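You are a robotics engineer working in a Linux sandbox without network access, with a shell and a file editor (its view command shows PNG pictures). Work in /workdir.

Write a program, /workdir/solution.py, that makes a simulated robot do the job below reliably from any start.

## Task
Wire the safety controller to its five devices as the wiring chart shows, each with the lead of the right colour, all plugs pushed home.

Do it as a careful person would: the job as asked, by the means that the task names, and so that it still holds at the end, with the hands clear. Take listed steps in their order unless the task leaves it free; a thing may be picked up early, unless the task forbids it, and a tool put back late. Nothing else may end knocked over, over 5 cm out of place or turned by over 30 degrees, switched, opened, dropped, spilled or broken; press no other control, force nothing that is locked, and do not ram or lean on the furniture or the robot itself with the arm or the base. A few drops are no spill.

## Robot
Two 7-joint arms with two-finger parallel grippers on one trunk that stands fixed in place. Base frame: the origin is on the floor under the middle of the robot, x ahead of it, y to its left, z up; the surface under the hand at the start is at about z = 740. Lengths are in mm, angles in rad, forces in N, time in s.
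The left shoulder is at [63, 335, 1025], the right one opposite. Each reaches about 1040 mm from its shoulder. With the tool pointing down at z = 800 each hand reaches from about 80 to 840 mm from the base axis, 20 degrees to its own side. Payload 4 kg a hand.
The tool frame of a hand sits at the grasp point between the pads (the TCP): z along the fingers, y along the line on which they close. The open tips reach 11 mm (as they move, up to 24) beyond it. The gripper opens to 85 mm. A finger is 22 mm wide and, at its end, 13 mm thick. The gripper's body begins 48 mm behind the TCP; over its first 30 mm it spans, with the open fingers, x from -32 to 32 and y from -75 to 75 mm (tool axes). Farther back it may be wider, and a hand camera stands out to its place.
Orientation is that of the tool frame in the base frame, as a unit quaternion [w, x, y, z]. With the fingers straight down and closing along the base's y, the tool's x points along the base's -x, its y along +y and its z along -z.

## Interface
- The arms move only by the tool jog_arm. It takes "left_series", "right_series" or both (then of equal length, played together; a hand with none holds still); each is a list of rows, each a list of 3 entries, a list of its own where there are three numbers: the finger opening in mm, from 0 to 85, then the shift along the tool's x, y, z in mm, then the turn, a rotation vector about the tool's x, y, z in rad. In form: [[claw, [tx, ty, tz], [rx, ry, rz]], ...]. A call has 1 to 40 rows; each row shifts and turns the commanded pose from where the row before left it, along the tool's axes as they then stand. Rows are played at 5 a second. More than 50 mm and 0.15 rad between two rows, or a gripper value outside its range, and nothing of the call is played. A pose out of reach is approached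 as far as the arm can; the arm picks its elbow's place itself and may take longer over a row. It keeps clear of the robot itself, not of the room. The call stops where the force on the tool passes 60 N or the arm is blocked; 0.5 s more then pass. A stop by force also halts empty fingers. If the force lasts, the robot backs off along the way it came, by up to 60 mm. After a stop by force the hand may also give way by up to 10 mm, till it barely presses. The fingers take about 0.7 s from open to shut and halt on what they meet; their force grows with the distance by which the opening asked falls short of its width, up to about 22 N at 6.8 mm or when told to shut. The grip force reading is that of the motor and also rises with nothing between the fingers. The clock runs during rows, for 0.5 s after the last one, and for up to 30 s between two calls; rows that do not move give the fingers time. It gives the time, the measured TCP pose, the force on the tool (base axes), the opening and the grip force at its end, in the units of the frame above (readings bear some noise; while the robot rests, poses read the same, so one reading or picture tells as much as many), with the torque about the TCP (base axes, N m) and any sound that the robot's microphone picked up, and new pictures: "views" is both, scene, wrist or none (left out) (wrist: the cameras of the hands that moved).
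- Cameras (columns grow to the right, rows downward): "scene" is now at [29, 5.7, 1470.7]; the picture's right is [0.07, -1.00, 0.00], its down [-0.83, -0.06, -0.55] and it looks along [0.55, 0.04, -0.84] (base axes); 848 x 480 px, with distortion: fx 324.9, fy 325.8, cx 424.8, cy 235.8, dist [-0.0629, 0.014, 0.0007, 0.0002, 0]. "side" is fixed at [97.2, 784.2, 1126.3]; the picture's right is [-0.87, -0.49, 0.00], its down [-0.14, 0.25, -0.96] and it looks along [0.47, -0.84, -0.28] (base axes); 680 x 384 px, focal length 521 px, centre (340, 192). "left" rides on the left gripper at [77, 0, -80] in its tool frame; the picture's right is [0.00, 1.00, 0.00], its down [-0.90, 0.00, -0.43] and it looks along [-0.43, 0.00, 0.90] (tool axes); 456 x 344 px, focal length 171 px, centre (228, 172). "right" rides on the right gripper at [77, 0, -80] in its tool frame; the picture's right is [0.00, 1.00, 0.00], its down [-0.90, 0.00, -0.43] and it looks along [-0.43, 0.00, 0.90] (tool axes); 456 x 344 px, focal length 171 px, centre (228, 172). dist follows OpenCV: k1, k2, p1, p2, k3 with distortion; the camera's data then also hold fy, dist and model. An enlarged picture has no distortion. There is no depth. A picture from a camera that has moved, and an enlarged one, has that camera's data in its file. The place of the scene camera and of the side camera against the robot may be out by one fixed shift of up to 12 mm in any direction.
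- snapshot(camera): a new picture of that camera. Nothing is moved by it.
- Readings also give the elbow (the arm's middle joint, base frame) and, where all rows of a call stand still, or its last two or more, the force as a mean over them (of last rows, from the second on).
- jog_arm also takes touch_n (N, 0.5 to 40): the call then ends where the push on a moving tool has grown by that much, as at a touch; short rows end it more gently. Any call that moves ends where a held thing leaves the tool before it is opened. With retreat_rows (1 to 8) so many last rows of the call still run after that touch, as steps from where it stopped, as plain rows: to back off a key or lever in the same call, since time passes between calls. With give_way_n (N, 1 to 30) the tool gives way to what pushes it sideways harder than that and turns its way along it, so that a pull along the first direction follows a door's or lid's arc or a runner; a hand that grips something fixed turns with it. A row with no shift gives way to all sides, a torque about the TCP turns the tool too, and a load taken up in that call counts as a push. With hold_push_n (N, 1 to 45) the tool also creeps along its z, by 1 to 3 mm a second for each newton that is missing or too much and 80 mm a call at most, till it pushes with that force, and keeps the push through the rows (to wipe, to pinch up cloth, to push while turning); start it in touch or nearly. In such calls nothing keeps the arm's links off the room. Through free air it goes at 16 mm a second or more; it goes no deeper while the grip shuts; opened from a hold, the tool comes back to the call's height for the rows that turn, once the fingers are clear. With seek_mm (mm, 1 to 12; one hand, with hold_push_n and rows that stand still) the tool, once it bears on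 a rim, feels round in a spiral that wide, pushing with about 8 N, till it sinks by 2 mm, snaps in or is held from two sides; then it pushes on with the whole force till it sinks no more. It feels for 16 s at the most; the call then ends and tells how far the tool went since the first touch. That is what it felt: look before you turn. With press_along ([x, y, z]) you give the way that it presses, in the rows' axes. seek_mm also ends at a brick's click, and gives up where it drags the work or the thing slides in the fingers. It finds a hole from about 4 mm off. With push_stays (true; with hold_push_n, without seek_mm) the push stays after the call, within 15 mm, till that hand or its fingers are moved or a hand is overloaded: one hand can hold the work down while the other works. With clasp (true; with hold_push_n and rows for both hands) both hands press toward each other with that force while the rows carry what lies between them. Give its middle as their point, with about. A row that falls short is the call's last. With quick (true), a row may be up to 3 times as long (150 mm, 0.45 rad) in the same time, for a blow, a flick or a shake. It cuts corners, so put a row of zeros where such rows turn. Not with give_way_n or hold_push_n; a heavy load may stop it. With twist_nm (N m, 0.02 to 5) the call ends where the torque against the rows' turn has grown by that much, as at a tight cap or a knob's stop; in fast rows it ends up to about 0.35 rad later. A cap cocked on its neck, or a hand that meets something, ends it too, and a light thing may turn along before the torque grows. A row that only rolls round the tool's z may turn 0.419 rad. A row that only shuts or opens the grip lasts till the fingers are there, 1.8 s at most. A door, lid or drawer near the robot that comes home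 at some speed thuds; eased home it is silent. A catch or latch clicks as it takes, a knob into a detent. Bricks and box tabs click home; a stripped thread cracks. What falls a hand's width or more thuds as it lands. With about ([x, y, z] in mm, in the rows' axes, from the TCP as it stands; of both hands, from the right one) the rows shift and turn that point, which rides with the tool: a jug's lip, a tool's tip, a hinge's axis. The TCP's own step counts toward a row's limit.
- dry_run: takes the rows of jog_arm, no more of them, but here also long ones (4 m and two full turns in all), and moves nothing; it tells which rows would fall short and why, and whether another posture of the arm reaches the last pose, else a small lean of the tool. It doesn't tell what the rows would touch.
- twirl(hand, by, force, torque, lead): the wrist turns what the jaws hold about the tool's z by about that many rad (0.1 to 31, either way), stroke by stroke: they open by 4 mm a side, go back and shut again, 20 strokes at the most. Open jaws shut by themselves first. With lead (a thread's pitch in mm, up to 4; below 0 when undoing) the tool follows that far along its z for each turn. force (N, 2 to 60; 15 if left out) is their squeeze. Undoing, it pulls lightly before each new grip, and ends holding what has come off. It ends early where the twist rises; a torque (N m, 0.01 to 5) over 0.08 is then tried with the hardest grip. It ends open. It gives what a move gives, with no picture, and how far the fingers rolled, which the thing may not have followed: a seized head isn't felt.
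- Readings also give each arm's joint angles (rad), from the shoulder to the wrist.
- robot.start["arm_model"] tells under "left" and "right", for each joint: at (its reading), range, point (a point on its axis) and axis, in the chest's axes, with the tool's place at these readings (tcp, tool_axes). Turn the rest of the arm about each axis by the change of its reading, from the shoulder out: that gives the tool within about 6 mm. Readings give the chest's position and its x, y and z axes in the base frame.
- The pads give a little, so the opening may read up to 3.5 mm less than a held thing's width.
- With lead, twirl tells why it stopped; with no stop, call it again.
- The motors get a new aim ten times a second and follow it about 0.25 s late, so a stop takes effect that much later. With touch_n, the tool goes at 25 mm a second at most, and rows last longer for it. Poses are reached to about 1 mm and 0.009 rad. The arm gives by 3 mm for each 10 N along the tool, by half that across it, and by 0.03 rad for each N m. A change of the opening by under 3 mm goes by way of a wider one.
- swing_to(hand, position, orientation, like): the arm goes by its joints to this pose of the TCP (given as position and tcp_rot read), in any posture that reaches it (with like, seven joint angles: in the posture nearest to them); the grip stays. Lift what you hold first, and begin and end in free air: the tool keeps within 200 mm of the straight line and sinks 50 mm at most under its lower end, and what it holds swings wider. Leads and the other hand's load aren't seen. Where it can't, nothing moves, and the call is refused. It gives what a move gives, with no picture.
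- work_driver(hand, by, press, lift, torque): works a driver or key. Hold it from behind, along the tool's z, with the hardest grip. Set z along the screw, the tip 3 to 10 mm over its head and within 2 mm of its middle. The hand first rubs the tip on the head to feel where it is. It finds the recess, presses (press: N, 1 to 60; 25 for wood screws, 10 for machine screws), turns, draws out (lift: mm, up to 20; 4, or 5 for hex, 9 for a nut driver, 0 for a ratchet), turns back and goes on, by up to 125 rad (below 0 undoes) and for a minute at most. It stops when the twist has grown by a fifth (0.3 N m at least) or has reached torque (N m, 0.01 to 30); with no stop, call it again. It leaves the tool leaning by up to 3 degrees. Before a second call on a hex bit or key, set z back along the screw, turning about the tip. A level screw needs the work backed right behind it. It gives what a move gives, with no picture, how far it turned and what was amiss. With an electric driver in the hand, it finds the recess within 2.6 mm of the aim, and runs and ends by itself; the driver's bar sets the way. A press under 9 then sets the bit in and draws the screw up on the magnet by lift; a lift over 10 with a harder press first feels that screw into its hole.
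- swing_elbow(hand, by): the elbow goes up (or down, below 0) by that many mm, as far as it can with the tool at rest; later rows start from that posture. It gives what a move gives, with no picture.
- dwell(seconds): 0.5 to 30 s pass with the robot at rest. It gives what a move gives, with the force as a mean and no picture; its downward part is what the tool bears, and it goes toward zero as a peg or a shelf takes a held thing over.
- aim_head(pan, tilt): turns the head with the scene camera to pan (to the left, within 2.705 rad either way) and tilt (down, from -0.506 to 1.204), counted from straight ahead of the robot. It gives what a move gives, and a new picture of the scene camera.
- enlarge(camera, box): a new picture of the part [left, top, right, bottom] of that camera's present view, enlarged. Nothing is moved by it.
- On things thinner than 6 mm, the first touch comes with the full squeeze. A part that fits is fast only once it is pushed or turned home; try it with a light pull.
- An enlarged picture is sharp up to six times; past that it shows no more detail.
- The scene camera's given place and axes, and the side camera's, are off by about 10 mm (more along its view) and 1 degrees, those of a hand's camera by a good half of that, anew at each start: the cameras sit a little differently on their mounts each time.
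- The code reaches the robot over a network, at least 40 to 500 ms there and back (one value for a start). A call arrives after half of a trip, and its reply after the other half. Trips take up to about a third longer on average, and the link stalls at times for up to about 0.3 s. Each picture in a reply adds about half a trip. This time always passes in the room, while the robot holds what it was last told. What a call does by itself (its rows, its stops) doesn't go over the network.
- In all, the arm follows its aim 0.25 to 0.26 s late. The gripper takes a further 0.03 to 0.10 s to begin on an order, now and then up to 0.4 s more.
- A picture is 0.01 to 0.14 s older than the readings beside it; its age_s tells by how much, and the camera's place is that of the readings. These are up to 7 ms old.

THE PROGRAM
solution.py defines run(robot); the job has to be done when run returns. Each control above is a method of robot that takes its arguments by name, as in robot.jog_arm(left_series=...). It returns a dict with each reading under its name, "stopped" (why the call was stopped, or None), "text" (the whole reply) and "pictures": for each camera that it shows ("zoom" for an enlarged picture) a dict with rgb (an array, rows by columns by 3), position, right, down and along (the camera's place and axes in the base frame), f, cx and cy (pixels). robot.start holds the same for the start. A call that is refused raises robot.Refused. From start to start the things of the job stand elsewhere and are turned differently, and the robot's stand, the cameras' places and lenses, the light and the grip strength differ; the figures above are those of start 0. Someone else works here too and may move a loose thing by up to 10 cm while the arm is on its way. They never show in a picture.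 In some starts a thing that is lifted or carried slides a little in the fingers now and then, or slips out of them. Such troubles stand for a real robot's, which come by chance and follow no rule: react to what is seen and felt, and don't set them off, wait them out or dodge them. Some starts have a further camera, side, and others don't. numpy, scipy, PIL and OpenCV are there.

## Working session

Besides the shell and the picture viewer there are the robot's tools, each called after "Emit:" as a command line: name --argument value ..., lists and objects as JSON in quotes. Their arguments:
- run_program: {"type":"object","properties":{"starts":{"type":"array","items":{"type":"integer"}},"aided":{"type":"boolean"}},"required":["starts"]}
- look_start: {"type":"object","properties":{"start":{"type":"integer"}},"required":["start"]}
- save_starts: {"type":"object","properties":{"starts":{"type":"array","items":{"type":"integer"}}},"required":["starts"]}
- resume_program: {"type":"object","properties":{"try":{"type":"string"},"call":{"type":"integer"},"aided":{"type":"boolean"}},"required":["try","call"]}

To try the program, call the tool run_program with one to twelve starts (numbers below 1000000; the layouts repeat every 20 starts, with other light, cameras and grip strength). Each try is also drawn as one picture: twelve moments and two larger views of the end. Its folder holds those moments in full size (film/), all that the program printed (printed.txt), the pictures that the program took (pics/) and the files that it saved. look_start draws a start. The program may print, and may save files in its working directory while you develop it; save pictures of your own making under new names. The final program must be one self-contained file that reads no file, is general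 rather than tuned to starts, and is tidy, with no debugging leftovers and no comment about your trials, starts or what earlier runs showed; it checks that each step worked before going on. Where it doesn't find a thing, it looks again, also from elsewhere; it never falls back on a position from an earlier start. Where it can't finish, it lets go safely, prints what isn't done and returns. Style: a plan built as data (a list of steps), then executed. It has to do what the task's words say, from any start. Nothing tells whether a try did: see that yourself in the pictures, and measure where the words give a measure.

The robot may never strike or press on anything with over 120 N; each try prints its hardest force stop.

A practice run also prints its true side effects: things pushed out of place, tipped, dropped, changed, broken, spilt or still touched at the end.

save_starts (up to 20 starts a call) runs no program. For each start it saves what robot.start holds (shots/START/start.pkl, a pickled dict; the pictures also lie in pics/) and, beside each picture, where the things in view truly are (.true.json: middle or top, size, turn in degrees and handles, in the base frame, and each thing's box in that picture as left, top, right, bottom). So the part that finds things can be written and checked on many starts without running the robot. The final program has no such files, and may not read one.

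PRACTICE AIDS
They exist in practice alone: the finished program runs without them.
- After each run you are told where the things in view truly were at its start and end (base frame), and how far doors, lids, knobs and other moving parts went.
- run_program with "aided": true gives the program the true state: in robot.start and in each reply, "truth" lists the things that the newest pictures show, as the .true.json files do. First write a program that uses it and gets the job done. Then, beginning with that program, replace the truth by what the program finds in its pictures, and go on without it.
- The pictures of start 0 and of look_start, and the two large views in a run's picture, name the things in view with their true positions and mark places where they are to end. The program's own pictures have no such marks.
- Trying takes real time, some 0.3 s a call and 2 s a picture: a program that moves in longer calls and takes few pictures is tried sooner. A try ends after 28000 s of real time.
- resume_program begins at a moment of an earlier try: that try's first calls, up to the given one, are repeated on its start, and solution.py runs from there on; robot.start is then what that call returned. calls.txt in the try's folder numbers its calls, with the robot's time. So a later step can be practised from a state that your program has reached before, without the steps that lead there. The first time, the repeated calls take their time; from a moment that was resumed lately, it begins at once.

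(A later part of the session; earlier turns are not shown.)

View /workdir/v/ov0.png

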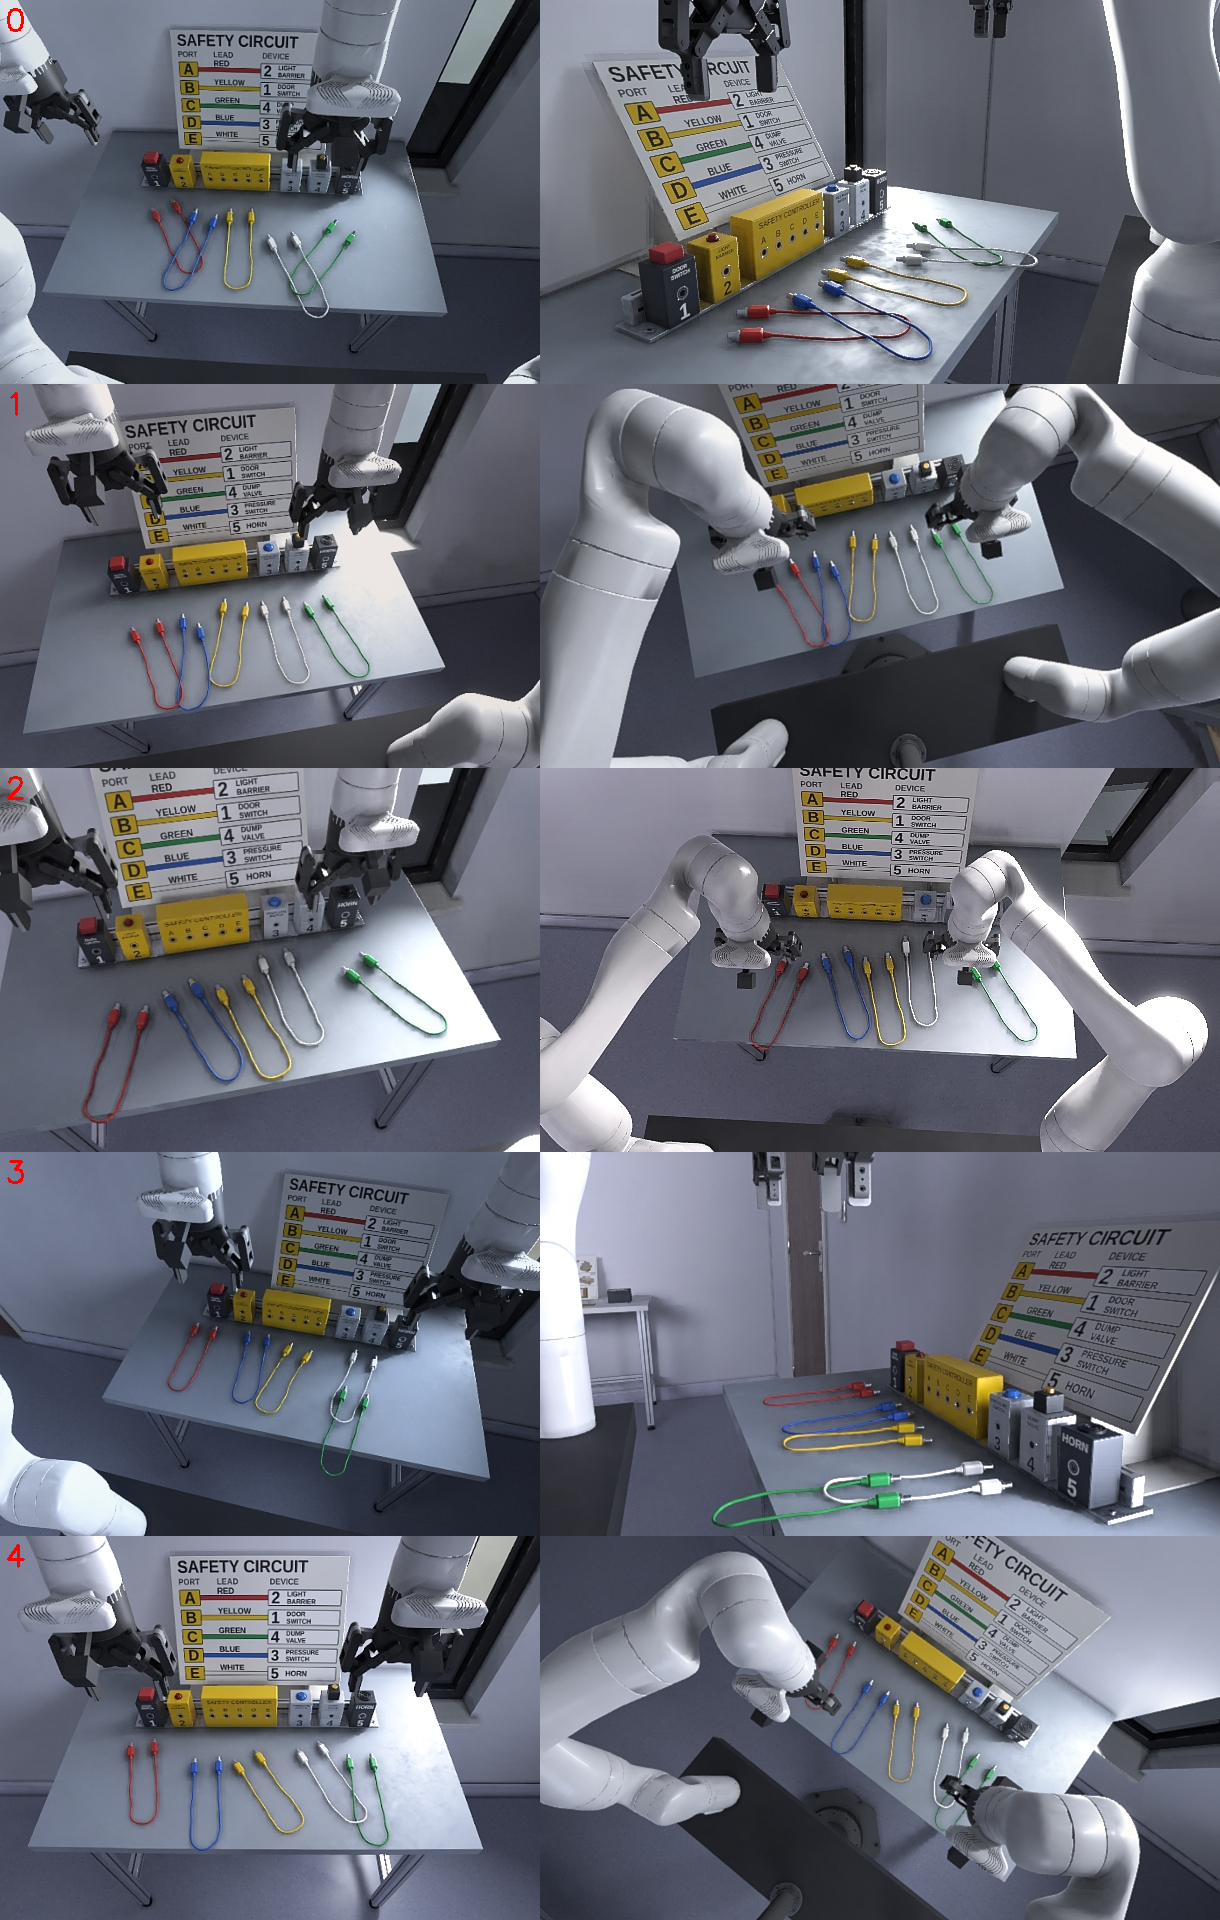

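View /workdir/v/ov1.png

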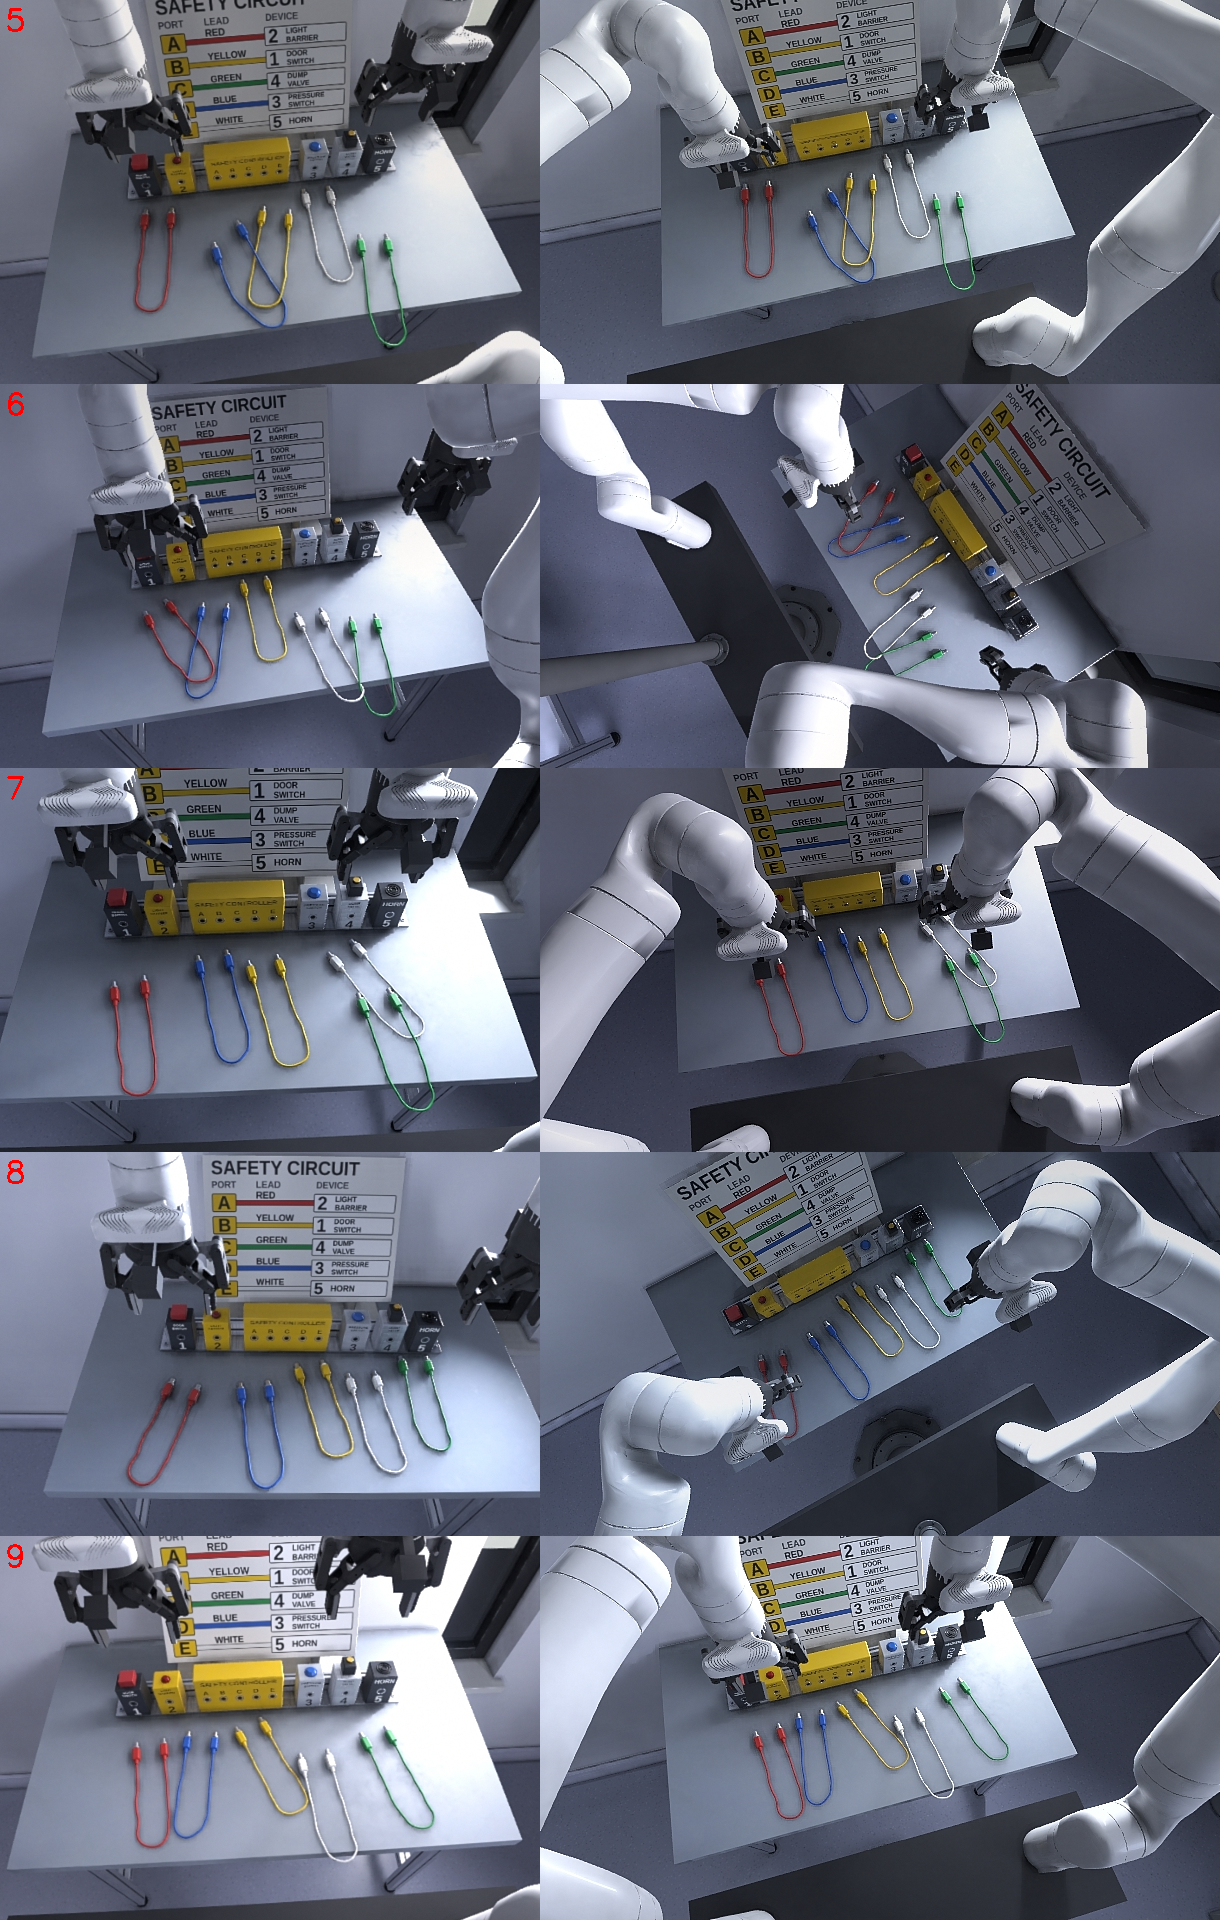

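View /workdir/v/ov2.png

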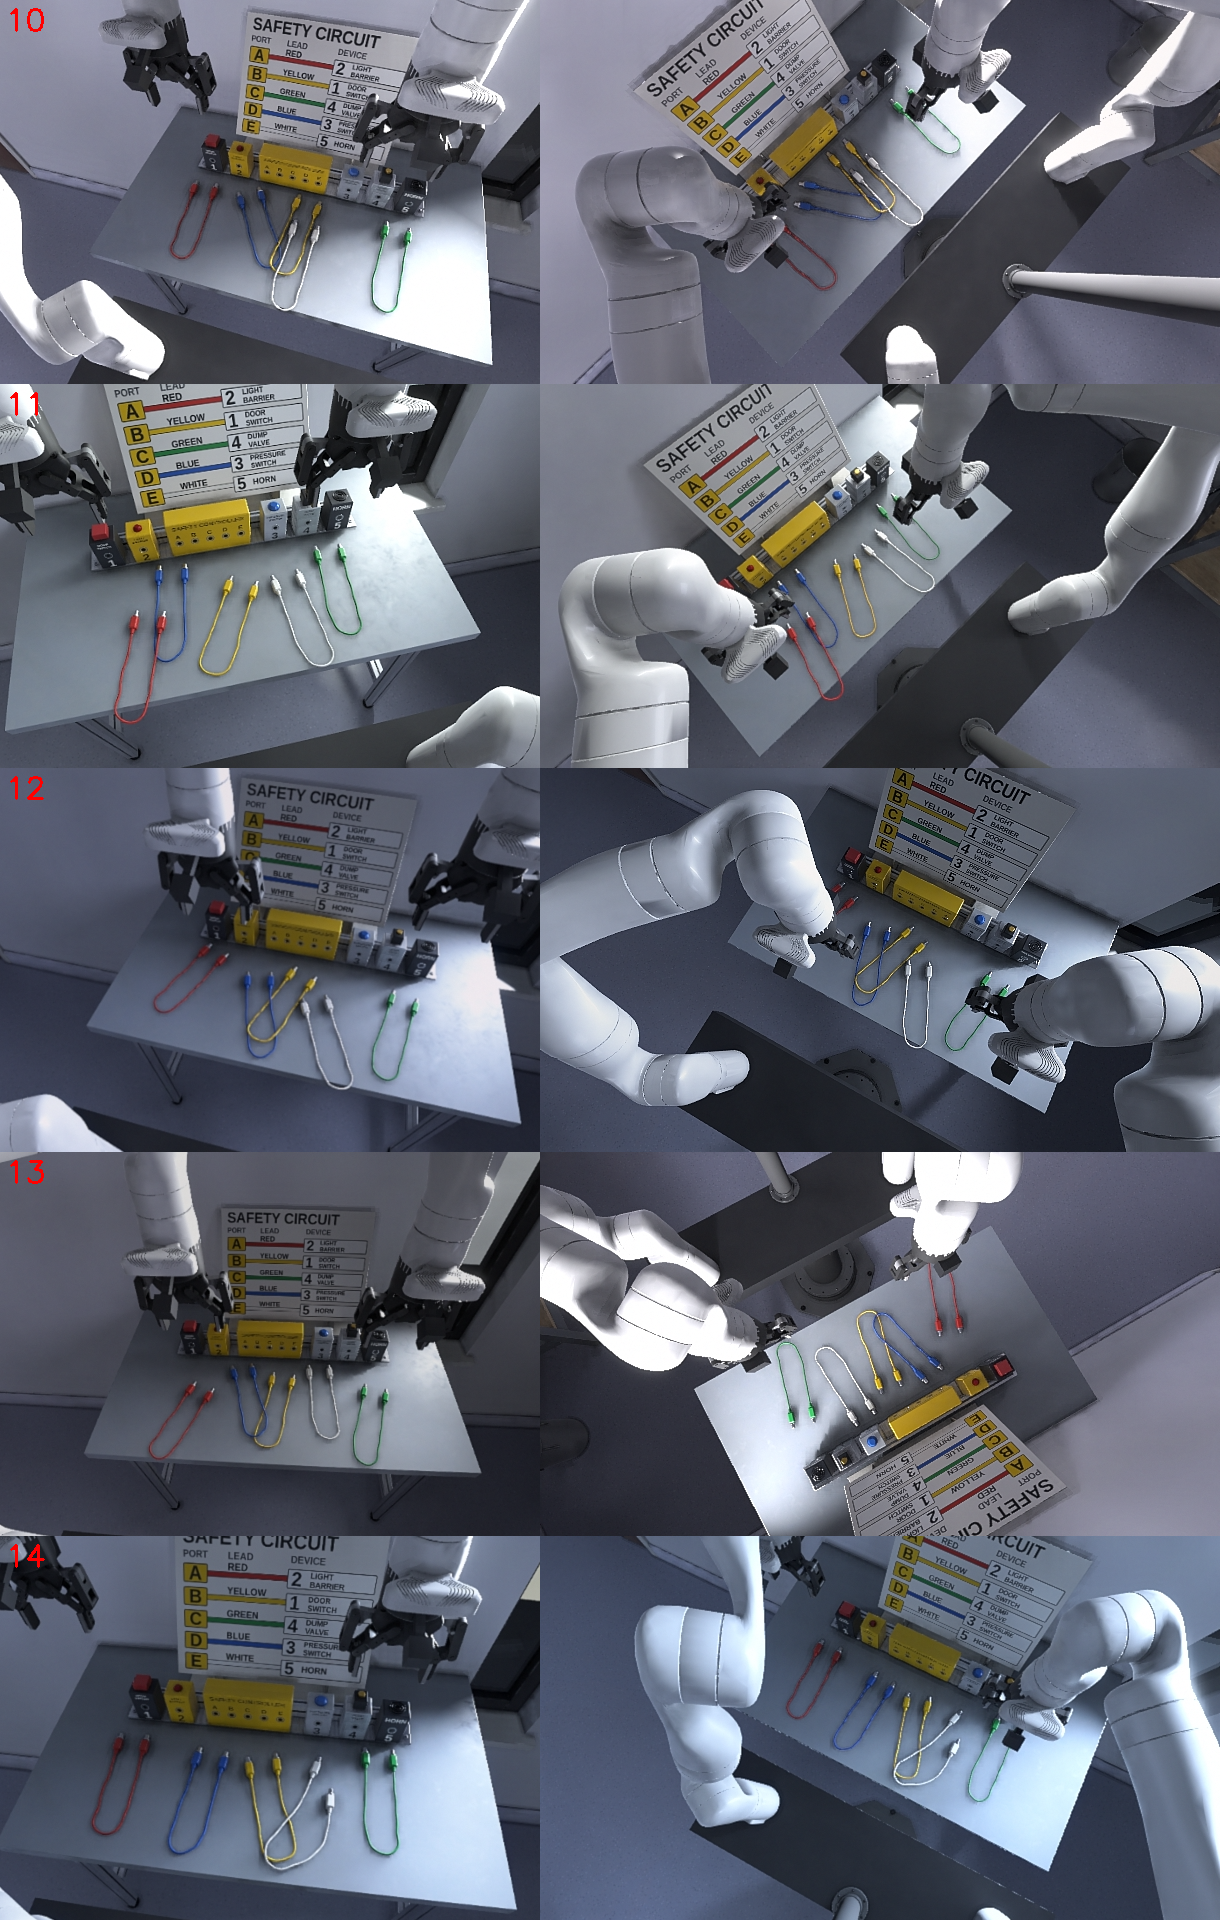

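View /workdir/v/ov3.png

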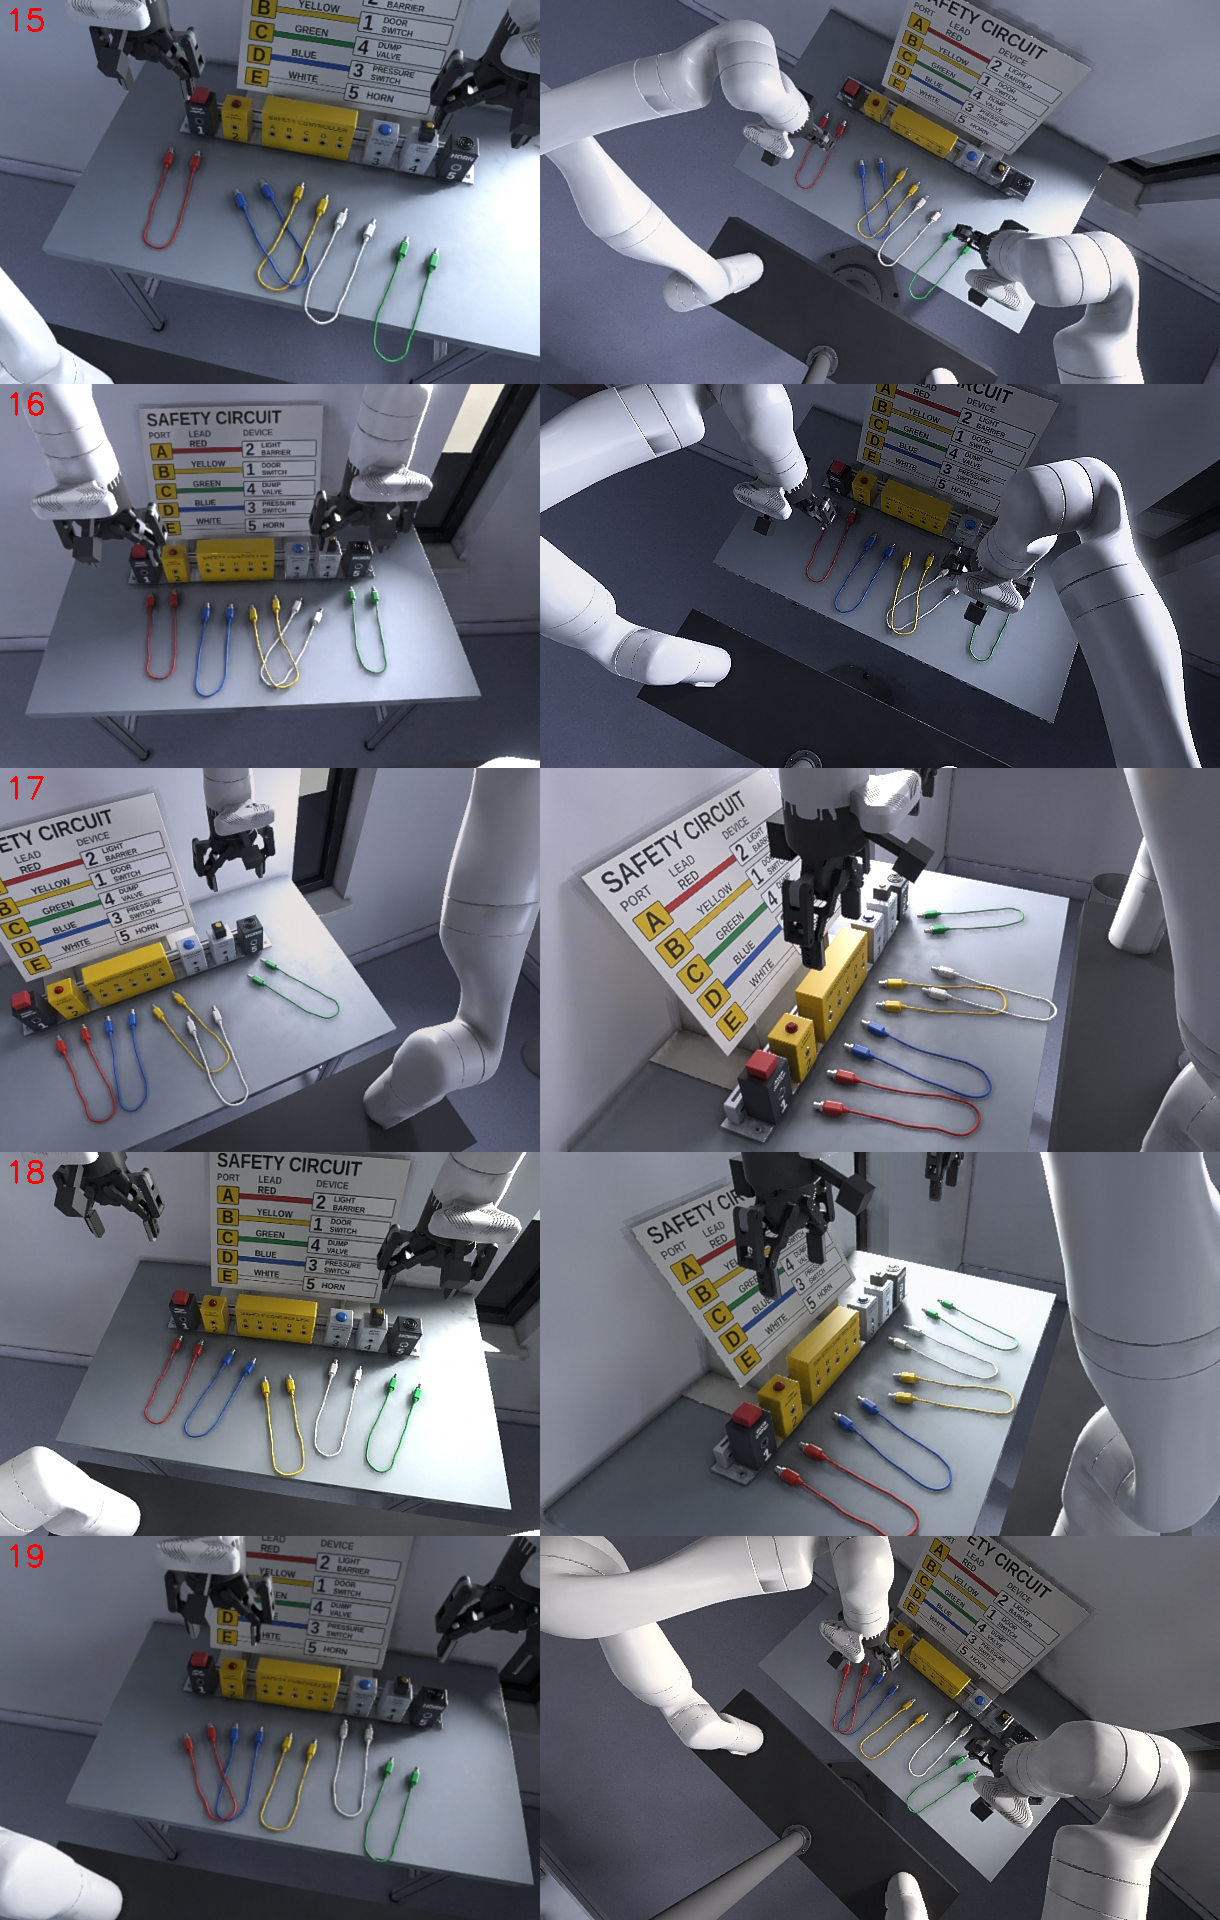

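```bash
cd /workdir; python3 -c "
import pickle,json,glob,numpy as np
for s in range(20):
    d=pickle.load(open(f'shots/{s}/start.pkl','rb'))
    th={}
    for f in glob.glob(f'shots/{s}/pics/*.true.json'):
        for t in json.load(open(f))['things']:
            th[(t['name'],tuple(t['centre']))]=t
    print(s,d['left_position'],d['right_position'],d['left_tcp_rot'],d['right_tcp_rot'],d['head pan, tilt'],d['chest position'],'f',d['pictures']['scene']['f'],d['pictures']['left']['f'],d['pictures']['right']['f'],d['pictures']['scene']['rgb'].shape,d['pictures']['left']['rgb'].shape, list(d['pictures']))
    print('    ',' '.join(f\"{k[0][0]}{int(k[1][0])},{int(k[1][1])},{int(k[1][2])}/{int(t['yaw'])}\" for k,t in th.items() if 'plug' in k[0]), set(k[0] for k in th if 'plug' not in k[0] and 'lead' not in k[0]))
"
```

```text
0 [478.6, 405.4, 1078.3] [372.1, -55.8, 1136.3] [0.001, 0.0, 1.0, 0.0] [0.0, 0.0, 1.0, 0.0] [0.066, 0.99] [-0.0, -0.3, 1024.8] f 324.9 170.8 170.8 (480, 848, 3) (344, 456, 3) ['scene', 'right', 'left', 'side']
     r540,349,748/-57 r574,299,748/-55 y544,140,748/-87 y547,80,748/-87 g525,-140,748/-125 g491,-189,748/-124 b539,241,748/-98 b523,184,748/-101 w465,21,748/-64 w477,-43,748/-65 set()
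1 [439.9, 133.8, 1132.3] [417.1, -193.9, 1071.9] [0.0, 0.0, 1.0, 0.0] [0.001, 0.0, 1.0, 0.001] [-0.157, 1.04] [-0.0, -0.0, 1024.9] f 321.5 170.8 170.8 (480, 848, 3) (344, 456, 3) ['scene', 'right', 'left', 'side']
     r455,244,748/-68 r469,182,748/-75 y504,13,748/-103 y483,-42,748/-106 g458,-209,748/-75 g474,-267,748/-75 b473,122,748/-89 b437,79,748/-80 w479,-92,748/-85 w484,-151,748/-85 {'wiring chart'}
2 [438.4, 138.6, 1124.4] [492.8, -229.8, 1030.4] [0.0, 0.0, 1.0, 0.0] [0.001, 0.0, 1.0, 0.0] [-0.197, 0.967] [-0.1, 0.0, 1024.9] f 423.8 170.8 170.8 (480, 848, 3) (344, 456, 3) ['scene', 'right', 'left', 'side']
     r550,189,748/-107 r533,131,748/-107 y557,-32,748/-76 y572,-90,748/-76 g555,-312,748/-58 g587,-363,748/-58 b563,75,748/-69 b585,19,748/-69 w621,-131,748/-83 w628,-191,748/-83 {'wiring chart'}
3 [414.9, 198.4, 1133.6] [422.3, -181.9, 1107.6] [0.0, 0.0, 1.0, 0.0] [0.0, 0.0, 1.0, 0.0] [0.213, 0.993] [0.0, -0.0, 1024.7] f 322.6 170.8 170.8 (480, 848, 3) (344, 456, 3) ['scene', 'right', 'left', 'side']
     r629,372,748/-93 r627,312,748/-93 y614,81,748/-107 y600,22,748/-110 g496,-91,748/-101 g484,-150,748/-101 b631,206,748/-85 b631,146,748/-87 w631,-108,748/-99 w621,-168,748/-99 set()
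4 [414.4, 199.6, 1125.6] [429.9, -163.4, 1118.5] [0.0, 0.0, 1.0, 0.0] [0.0, 0.0, 1.0, 0.0] [0.002, 0.946] [-0.0, 0.2, 1024.9] f 360.3 170.8 170.8 (480, 848, 3) (344, 456, 3) ['scene', 'right', 'left', 'side']
     r610,361,748/-78 r623,302,748/-78 y558,80,748/-59 y589,29,748/-59 g571,-193,748/-90 g573,-252,748/-89 b558,190,748/-85 b563,130,748/-85 w591,-76,748/-64 w617,-131,748/-64 set()
5 [450.2, 93.9, 1040.8] [456.6, -294.8, 1059.4] [0.0, 0.0, 1.0, 0.0] [0.0, 0.0, 1.0, 0.0] [-0.145, 1.04] [0.0, -0.1, 1024.7] f 372.6 170.8 170.8 (480, 848, 3) (344, 456, 3) ['scene', 'right', 'left', 'side']
     r529,177,748/-94 r524,117,748/-94 y502,-88,748/-106 y485,-147,748/-101 g398,-292,748/-96 g391,-352,748/-96 b421,20,748/-79 b472,-39,748/-70 w537,-197,748/-89 w538,-257,748/-89 {'wiring chart'}
6 [454.1, 73.2, 1067.7] [530.2, -403.2, 1039.9] [0.0, 0.0, 1.0, 0.0] [0.002, 0.001, 1.0, 0.0] [-0.166, 0.953] [0.0, 0.1, 1024.7] f 384.0 170.8 170.8 (480, 848, 3) (344, 456, 3) ['scene', 'right', 'left', 'side']
     r586,174,748/-70 r617,121,748/-60 y643,-60,748/-88 y645,-120,748/-88 g486,-291,748/-98 g484,-351,748/-97 b589,50,748/-102 b575,-8,748/-104 w519,-174,748/-80 w523,-234,748/-84 set()
7 [435.0, 148.9, 1065.6] [426.9, -170.9, 1067.8] [0.0, 0.0, 1.0, 0.0] [0.0, 0.0, 1.0, 0.0] [-0.038, 1.044] [0.1, -0.0, 1024.7] f 427.4 170.8 170.8 (480, 848, 3) (344, 456, 3) ['scene', 'right', 'left', 'side']
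     r453,277,748/-79 r464,218,748/-79 y491,6,748/-78 y504,-53,748/-78 g405,-207,748/-78 g413,-271,748/-73 b507,110,748/-78 b520,51,748/-78 w507,-167,748/-59 w538,-219,748/-60 {'wiring chart'}
8 [447.4, 105.2, 1105.0] [435.5, -325.5, 1105.6] [0.0, 0.0, 1.0, 0.0] [0.001, 0.0, 1.0, 0.0] [-0.002, 0.942] [-0.0, 0.1, 1024.7] f 426.4 170.8 170.8 (480, 848, 3) (344, 456, 3) ['scene', 'right', 'left', 'side']
     r580,186,748/-105 r564,128,748/-105 y626,-98,748/-79 y637,-157,748/-79 g652,-336,748/-90 g652,-396,748/-90 b569,28,748/-83 b576,-31,748/-83 w598,-209,748/-83 w605,-269,748/-83 set()
9 [435.8, 146.8, 1111.3] [434.4, -150.5, 1139.1] [0.0, 0.0, 1.0, 0.0] [0.0, 0.0, 1.0, 0.0] [-0.089, 1.047] [0.1, -0.0, 1024.8] f 394.4 170.8 170.8 (480, 848, 3) (344, 456, 3) ['scene', 'right', 'left', 'side']
     r490,260,748/-84 r496,200,748/-84 y518,33,748/-67 y541,-22,748/-67 g486,-238,748/-76 g501,-296,748/-76 b512,150,748/-96 b506,91,748/-96 w439,-95,748/-83 w446,-154,748/-83 {'wiring chart'}
10 [440.2, 319.4, 1105.8] [371.4, -59.2, 1131.1] [0.001, -0.001, 1.0, 0.0] [0.0, 0.0, 1.0, 0.001] [0.291, 1.037] [-0.0, 0.0, 1024.9] f 320.5 170.8 170.8 (480, 848, 3) (344, 456, 3) ['scene', 'right', 'left', 'side']
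     r513,397,748/-85 r518,337,748/-85 y544,103,748/-95 y537,44,748/-96 g522,-141,748/-93 g519,-201,748/-93 b509,255,748/-58 b542,205,748/-59 w459,93,748/-92 w458,32,748/-93 {'wiring chart'}
11 [428.3, 167.8, 1109.2] [408.7, -210.4, 1096.2] [0.0, 0.0, 1.0, 0.0] [0.0, 0.0, 1.0, 0.0] [-0.223, 1.051] [0.0, 0.0, 1024.9] f 385.2 170.8 170.8 (480, 848, 3) (344, 456, 3) ['scene', 'right', 'left', 'side']
     r481,176,748/-105 r467,117,748/-105 y531,-39,748/-117 y504,-93,748/-117 g573,-263,748/-95 g567,-322,748/-95 b594,113,748/-98 b586,54,748/-98 w509,-145,748/-84 w515,-205,748/-84 set()
12 [419.0, 190.3, 1105.4] [435.2, -148.0, 1136.6] [0.001, -0.001, 1.0, -0.001] [0.0, 0.0, 1.0, 0.0] [0.248, 0.969] [0.2, 0.0, 1024.9] f 351.0 170.8 170.8 (480, 848, 3) (344, 456, 3) ['scene', 'right', 'left', 'side']
     r643,337,748/-111 r622,281,748/-111 y618,89,748/-111 y597,33,748/-110 g600,-173,748/-101 g589,-232,748/-101 b570,194,748/-77 b583,135,748/-78 w522,35,748/-67 w546,-20,748/-66 set()
13 [433.8, 152.8, 1112.3] [420.3, -186.5, 1102.4] [0.0, 0.0, 1.0, 0.0] [0.001, 0.0, 1.0, 0.001] [0.049, 0.927] [-0.1, 0.2, 1024.6] f 316.7 170.8 170.8 (480, 848, 3) (344, 456, 3) ['scene', 'right', 'left', 'side']
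     r560,251,748/-111 r538,195,748/-111 y605,19,748/-96 y598,-39,748/-100 g576,-244,748/-105 g560,-302,748/-105 b624,133,748/-72 b634,77,748/-76 w637,-90,748/-86 w641,-150,748/-86 set()
14 [506.1, 403.5, 1078.8] [449.6, -96.8, 1086.1] [0.001, 0.0, 1.0, 0.0] [0.0, 0.0, 1.0, 0.0] [0.131, 1.009] [-0.3, -0.1, 1024.6] f 398.3 170.8 170.8 (480, 848, 3) (344, 456, 3) ['scene', 'right', 'left', 'side']
     r516,415,748/-88 r518,355,748/-88 y486,113,748/-74 y503,55,748/-79 g542,-136,748/-89 g543,-196,748/-89 b498,230,748/-94 b494,171,748/-94 w505,-29,748/-105 w427,-62,748/-91 {'wiring chart'}
15 [461.8, 286.9, 1047.2] [435.5, -147.6, 1088.1] [0.001, -0.001, 1.0, 0.0] [0.0, 0.0, 1.0, 0.0] [0.237, 1.056] [0.0, 0.2, 1024.8] f 421.2 170.8 170.8 (480, 848, 3) (344, 456, 3) ['scene', 'right', 'left', 'side']
     r562,365,748/-85 r567,305,748/-85 y535,72,748/-97 y515,18,748/-99 g453,-149,748/-102 g440,-208,748/-102 b490,185,748/-56 b526,137,748/-52 w492,-23,748/-103 w479,-81,748/-103 set()
16 [419.4, 188.2, 1072.8] [427.7, -168.7, 1079.3] [0.0, 0.0, 1.0, 0.0] [0.0, 0.0, 1.0, 0.0] [-0.03, 0.963] [-0.2, -0.0, 1024.8] f 359.2 170.8 170.8 (480, 848, 3) (344, 456, 3) ['scene', 'right', 'left', 'side']
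     r583,252,748/-85 r588,192,748/-85 y533,-8,748/-84 y560,-66,748/-89 g582,-263,748/-94 g578,-323,748/-94 b543,109,748/-94 b538,49,748/-94 w552,-118,748/-117 w517,-166,748/-118 set()
17 [454.1, 298.5, 1086.7] [508.4, -191.7, 1037.0] [0.0, 0.0, 1.0, 0.0] [0.0, 0.0, 1.0, 0.0] [-0.401, 1.056] [0.1, -0.1, 1024.8] f 335.7 170.8 170.8 (480, 848, 3) (344, 456, 3) ['scene', 'right', 'left', 'side']
     r481,287,748/-80 r487,228,748/-86 y471,52,748/-74 y487,-6,748/-69 g458,-205,748/-58 g490,-256,748/-58 b484,171,748/-94 b479,114,748/-102 w403,-11,748/-90 w404,-76,748/-92 {'wiring chart'}
18 [448.4, 306.6, 1118.3] [432.2, -157.5, 1075.8] [0.0, 0.0, 1.0, 0.0] [0.0, 0.0, 1.0, 0.0] [0.147, 1.07] [0.0, 0.1, 1024.8] f 337.9 170.8 170.8 (480, 848, 3) (344, 456, 3) ['scene', 'right', 'left', 'side']
     r493,328,748/-97 r486,268,748/-97 y401,81,748/-75 y417,24,748/-75 g457,-219,748/-109 g437,-275,748/-109 b471,186,748/-109 b452,129,748/-109 w476,-75,748/-100 w466,-134,748/-100 {'wiring chart'}
19 [439.1, 136.6, 1088.2] [408.9, -211.0, 1133.4] [0.0, 0.0, 1.0, 0.0] [0.001, 0.0, 1.0, 0.001] [0.185, 1.08] [0.0, 0.1, 1024.8] f 355.7 170.8 170.8 (480, 848, 3) (344, 456, 3) ['scene', 'right', 'left', 'side']
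     r440,259,748/-62 r480,213,748/-67 y484,30,748/-98 y476,-30,748/-98 g461,-208,748/-104 g446,-266,748/-104 b487,157,748/-84 b489,98,748/-88 w546,-99,748/-92 w543,-159,748/-92 {'wiring chart'}
```

Emit:
look_start --start 3

```text
clock: 0.0
left_position: [414.9, 198.4, 1133.6]
left_tcp_rot: [0.0, 0.0, 1.0, 0.0]
left_ft_force: [0.2, 0.3, 0.5]
left_moment: [0.0, 0.01, 0.02]
left_width: 85.1
left_gripper_force: 0.0
left_joint angles: [-0.154, 0.202, -0.644, 1.393, 0.12, 1.585, 2.662]
left_elbow: [137.5, 347.4, 1438.8]
right_position: [422.3, -181.9, 1107.6]
right_tcp_rot: [0.0, 0.0, 1.0, 0.0]
right_ft_force: [0.1, 0.3, -0.7]
right_moment: [-0.01, -0.02, 0.03]
right_width: 85.0
right_gripper_force: 0.1
right_joint angles: [-0.316, 0.311, -0.976, 1.429, 0.257, 1.534, 2.496]
right_elbow: [177.6, -373.6, 1425.6]
chest position: [0.0, -0.0, 1024.7]
chest axes: [[1.0, 0.0004, 0.0], [-0.0004, 1.0, 0.0], [0.0, 0.0, 1.0]]
head pan, tilt: [0.213, 0.993]
pictures: runs/002_start3/pics/000_scene.png, runs/002_start3/pics/000_right.png, runs/002_start3/pics/000_left.png, runs/002_start3/pics/000_side.png
```

```bash
cd /workdir; python3 -c "
import pickle,json,glob,numpy as np
for s in range(20):
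    for f in sorted(glob.glob(f'shots/{s}/pics/*.true.json')):
        for t in json.load(open(f))['things']:
            if 'chart' in t['name']: print(s,f[-15:],t)
"
```

```text
1 _left.true.json {'name': 'wiring chart', 'centre': [756.0, -10.0, 913.0], 'size': [420.0, 168.0, 346.0], 'yaw': -90.0, 'tilt': 0, 'foot_top_z': [740.0, 1086.0], 'box': [70, 200, 264, 344]}
1 right.true.json {'name': 'wiring chart', 'centre': [756.0, -10.0, 913.0], 'size': [420.0, 168.0, 346.0], 'yaw': -90.0, 'tilt': 0, 'foot_top_z': [740.0, 1086.0], 'box': [216, 221, 433, 344]}
1 scene.true.json {'name': 'wiring chart', 'centre': [756.0, -10.0, 913.0], 'size': [420.0, 168.0, 346.0], 'yaw': -90.0, 'tilt': 0, 'foot_top_z': [740.0, 1086.0], 'box': [277, 23, 458, 177]}
1 _side.true.json {'name': 'wiring chart', 'centre': [756.0, -10.0, 913.0], 'size': [420.0, 168.0, 346.0], 'yaw': -90.0, 'tilt': 0, 'foot_top_z': [740.0, 1086.0], 'box': [178, 0, 384, 112]}
2 _left.true.json {'name': 'wiring chart', 'centre': [856.0, -60.0, 913.0], 'size': [420.0, 168.0, 346.0], 'yaw': -90.0, 'tilt': 0, 'foot_top_z': [740.0, 1086.0], 'box': [77, 227, 233, 344]}
2 right.true.json {'name': 'wiring chart', 'centre': [856.0, -60.0, 913.0], 'size': [420.0, 168.0, 346.0], 'yaw': -90.0, 'tilt': 0, 'foot_top_z': [740.0, 1086.0], 'box': [205, 237, 423, 344]}
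2 scene.true.json {'name': 'wiring chart', 'centre': [856.0, -60.0, 913.0], 'size': [420.0, 168.0, 346.0], 'yaw': -90.0, 'tilt': 0, 'foot_top_z': [740.0, 1086.0], 'box': [243, -20, 468, 155]}
2 _side.true.json {'name': 'wiring chart', 'centre': [856.0, -60.0, 913.0], 'size': [420.0, 168.0, 346.0], 'yaw': -90.0, 'tilt': 0, 'foot_top_z': [740.0, 1086.0], 'box': [252, 0, 439, 125]}
5 _left.true.json {'name': 'wiring chart', 'centre': [756.0, -110.0, 913.0], 'size': [420.0, 168.0, 346.0], 'yaw': -90.0, 'tilt': 0, 'foot_top_z': [740.0, 1086.0], 'box': [0, 215, 233, 344]}
5 right.true.json {'name': 'wiring chart', 'centre': [756.0, -110.0, 913.0], 'size': [420.0, 168.0, 346.0], 'yaw': -90.0, 'tilt': 0, 'foot_top_z': [740.0, 1086.0], 'box': [214, 209, 438, 344]}
5 scene.true.json {'name': 'wiring chart', 'centre': [756.0, -110.0, 913.0], 'size': [420.0, 168.0, 346.0], 'yaw': -90.0, 'tilt': 0, 'foot_top_z': [740.0, 1086.0], 'box': [302, -18, 516, 160]}
5 _side.true.json {'name': 'wiring chart', 'centre': [756.0, -110.0, 913.0], 'size': [420.0, 168.0, 346.0], 'yaw': -90.0, 'tilt': 0, 'foot_top_z': [740.0, 1086.0], 'box': [181, 0, 382, 134]}
7 _left.true.json {'name': 'wiring chart', 'centre': [756.0, 17.0, 913.0], 'size': [420.0, 168.0, 346.0], 'yaw': -91.0, 'tilt': 0, 'foot_top_z': [740.0, 1086.0], 'box': [67, 217, 265, 344]}
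7 right.true.json {'name': 'wiring chart', 'centre': [756.0, 17.0, 913.0], 'size': [420.0, 168.0, 346.0], 'yaw': -91.0, 'tilt': 0, 'foot_top_z': [740.0, 1086.0], 'box': [216, 223, 419, 344]}
7 scene.true.json {'name': 'wiring chart', 'centre': [756.0, 17.0, 913.0], 'size': [420.0, 168.0, 346.0], 'yaw': -91.0, 'tilt': 0, 'foot_top_z': [740.0, 1086.0], 'box': [289, -20, 513, 130]}
7 _side.true.json {'name': 'wiring chart', 'centre': [756.0, 17.0, 913.0], 'size': [420.0, 168.0, 346.0], 'yaw': -91.0, 'tilt': 0, 'foot_top_z': [740.0, 1086.0], 'box': [182, 0, 389, 122]}
9 _left.true.json {'name': 'wiring chart', 'centre': [755.0, -24.0, 913.0], 'size': [420.0, 168.0, 346.0], 'yaw': -91.0, 'tilt': 0, 'foot_top_z': [740.0, 1086.0], 'box': [63, 207, 245, 344]}
9 right.true.json {'name': 'wiring chart', 'centre': [755.0, -24.0, 913.0], 'size': [420.0, 168.0, 346.0], 'yaw': -91.0, 'tilt': 0, 'foot_top_z': [740.0, 1086.0], 'box': [189, 203, 389, 344]}
9 scene.true.json {'name': 'wiring chart', 'centre': [755.0, -24.0, 913.0], 'size': [420.0, 168.0, 346.0], 'yaw': -91.0, 'tilt': 0, 'foot_top_z': [740.0, 1086.0], 'box': [305, -18, 522, 143]}
9 _side.true.json {'name': 'wiring chart', 'centre': [755.0, -24.0, 913.0], 'size': [420.0, 168.0, 346.0], 'yaw': -91.0, 'tilt': 0, 'foot_top_z': [740.0, 1086.0], 'box': [198, 0, 384, 131]}
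10 _left.true.json {'name': 'wiring chart', 'centre': [756.0, 108.0, 913.0], 'size': [420.0, 168.0, 346.0], 'yaw': -91.0, 'tilt': 0, 'foot_top_z': [740.0, 1086.0], 'box': [37, 206, 231, 344]}
10 right.true.json {'name': 'wiring chart', 'centre': [756.0, 108.0, 913.0], 'size': [420.0, 168.0, 346.0], 'yaw': -91.0, 'tilt': 0, 'foot_top_z': [740.0, 1086.0], 'box': [209, 220, 383, 344]}
10 scene.true.json {'name': 'wiring chart', 'centre': [756.0, 108.0, 913.0], 'size': [420.0, 168.0, 346.0], 'yaw': -91.0, 'tilt': 0, 'foot_top_z': [740.0, 1086.0], 'box': [396, 12, 582, 177]}
10 _side.true.json {'name': 'wiring chart', 'centre': [756.0, 108.0, 913.0], 'size': [420.0, 168.0, 346.0], 'yaw': -91.0, 'tilt': 0, 'foot_top_z': [740.0, 1086.0], 'box': [93, 0, 310, 181]}
14 _left.true.json {'name': 'wiring chart', 'centre': [756.0, 90.0, 913.0], 'size': [420.0, 168.0, 346.0], 'yaw': -90.0, 'tilt': 0, 'foot_top_z': [740.0, 1086.0], 'box': [0, 195, 196, 344]}
14 right.true.json {'name': 'wiring chart', 'centre': [756.0, 90.0, 913.0], 'size': [420.0, 168.0, 346.0], 'yaw': -90.0, 'tilt': 0, 'foot_top_z': [740.0, 1086.0], 'box': [213, 209, 418, 344]}
14 scene.true.json {'name': 'wiring chart', 'centre': [756.0, 90.0, 913.0], 'size': [420.0, 168.0, 346.0], 'yaw': -90.0, 'tilt': 0, 'foot_top_z': [740.0, 1086.0], 'box': [332, -14, 553, 167]}
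14 _side.true.json {'name': 'wiring chart', 'centre': [756.0, 90.0, 913.0], 'size': [420.0, 168.0, 346.0], 'yaw': -90.0, 'tilt': 0, 'foot_top_z': [740.0, 1086.0], 'box': [338, 0, 553, 140]}
17 _left.true.json {'name': 'wiring chart', 'centre': [711.0, 99.0, 913.0], 'size': [420.0, 168.0, 346.0], 'yaw': -90.0, 'tilt': 0, 'foot_top_z': [740.0, 1086.0], 'box': [0, 190, 237, 344]}
17 right.true.json {'name': 'wiring chart', 'centre': [711.0, 99.0, 913.0], 'size': [420.0, 168.0, 346.0], 'yaw': -90.0, 'tilt': 0, 'foot_top_z': [740.0, 1086.0], 'box': [255, 185, 456, 344]}
17 scene.true.json {'name': 'wiring chart', 'centre': [711.0, 99.0, 913.0], 'size': [420.0, 168.0, 346.0], 'yaw': -90.0, 'tilt': 0, 'foot_top_z': [740.0, 1086.0], 'box': [98, 24, 357, 226]}
17 _side.true.json {'name': 'wiring chart', 'centre': [711.0, 99.0, 913.0], 'size': [420.0, 168.0, 346.0], 'yaw': -90.0, 'tilt': 0, 'foot_top_z': [740.0, 1086.0], 'box': [41, 0, 301, 323]}
18 _left.true.json {'name': 'wiring chart', 'centre': [713.0, 46.0, 913.0], 'size': [420.0, 168.0, 346.0], 'yaw': -90.0, 'tilt': 0, 'foot_top_z': [740.0, 1086.0], 'box': [0, 189, 213, 344]}
18 right.true.json {'name': 'wiring chart', 'centre': [713.0, 46.0, 913.0], 'size': [420.0, 168.0, 346.0], 'yaw': -90.0, 'tilt': 0, 'foot_top_z': [740.0, 1086.0], 'box': [225, 200, 444, 344]}
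18 scene.true.json {'name': 'wiring chart', 'centre': [713.0, 46.0, 913.0], 'size': [420.0, 168.0, 346.0], 'yaw': -90.0, 'tilt': 0, 'foot_top_z': [740.0, 1086.0], 'box': [368, -5, 574, 167]}
18 _side.true.json {'name': 'wiring chart', 'centre': [713.0, 46.0, 913.0], 'size': [420.0, 168.0, 346.0], 'yaw': -90.0, 'tilt': 0, 'foot_top_z': [740.0, 1086.0], 'box': [90, 32, 316, 263]}
19 _left.true.json {'name': 'wiring chart', 'centre': [762.0, 48.0, 913.0], 'size': [420.0, 168.0, 346.0], 'yaw': -90.0, 'tilt': 0, 'foot_top_z': [740.0, 1086.0], 'box': [82, 210, 292, 344]}
19 right.true.json {'name': 'wiring chart', 'centre': [762.0, 48.0, 913.0], 'size': [420.0, 168.0, 346.0], 'yaw': -90.0, 'tilt': 0, 'foot_top_z': [740.0, 1086.0], 'box': [240, 207, 446, 344]}
19 scene.true.json {'name': 'wiring chart', 'centre': [762.0, 48.0, 913.0], 'size': [420.0, 168.0, 346.0], 'yaw': -90.0, 'tilt': 0, 'foot_top_z': [740.0, 1086.0], 'box': [370, -20, 581, 148]}
19 _side.true.json {'name': 'wiring chart', 'centre': [762.0, 48.0, 913.0], 'size': [420.0, 168.0, 346.0], 'yaw': -90.0, 'tilt': 0, 'foot_top_z': [740.0, 1086.0], 'box': [357, 0, 551, 164]}
```

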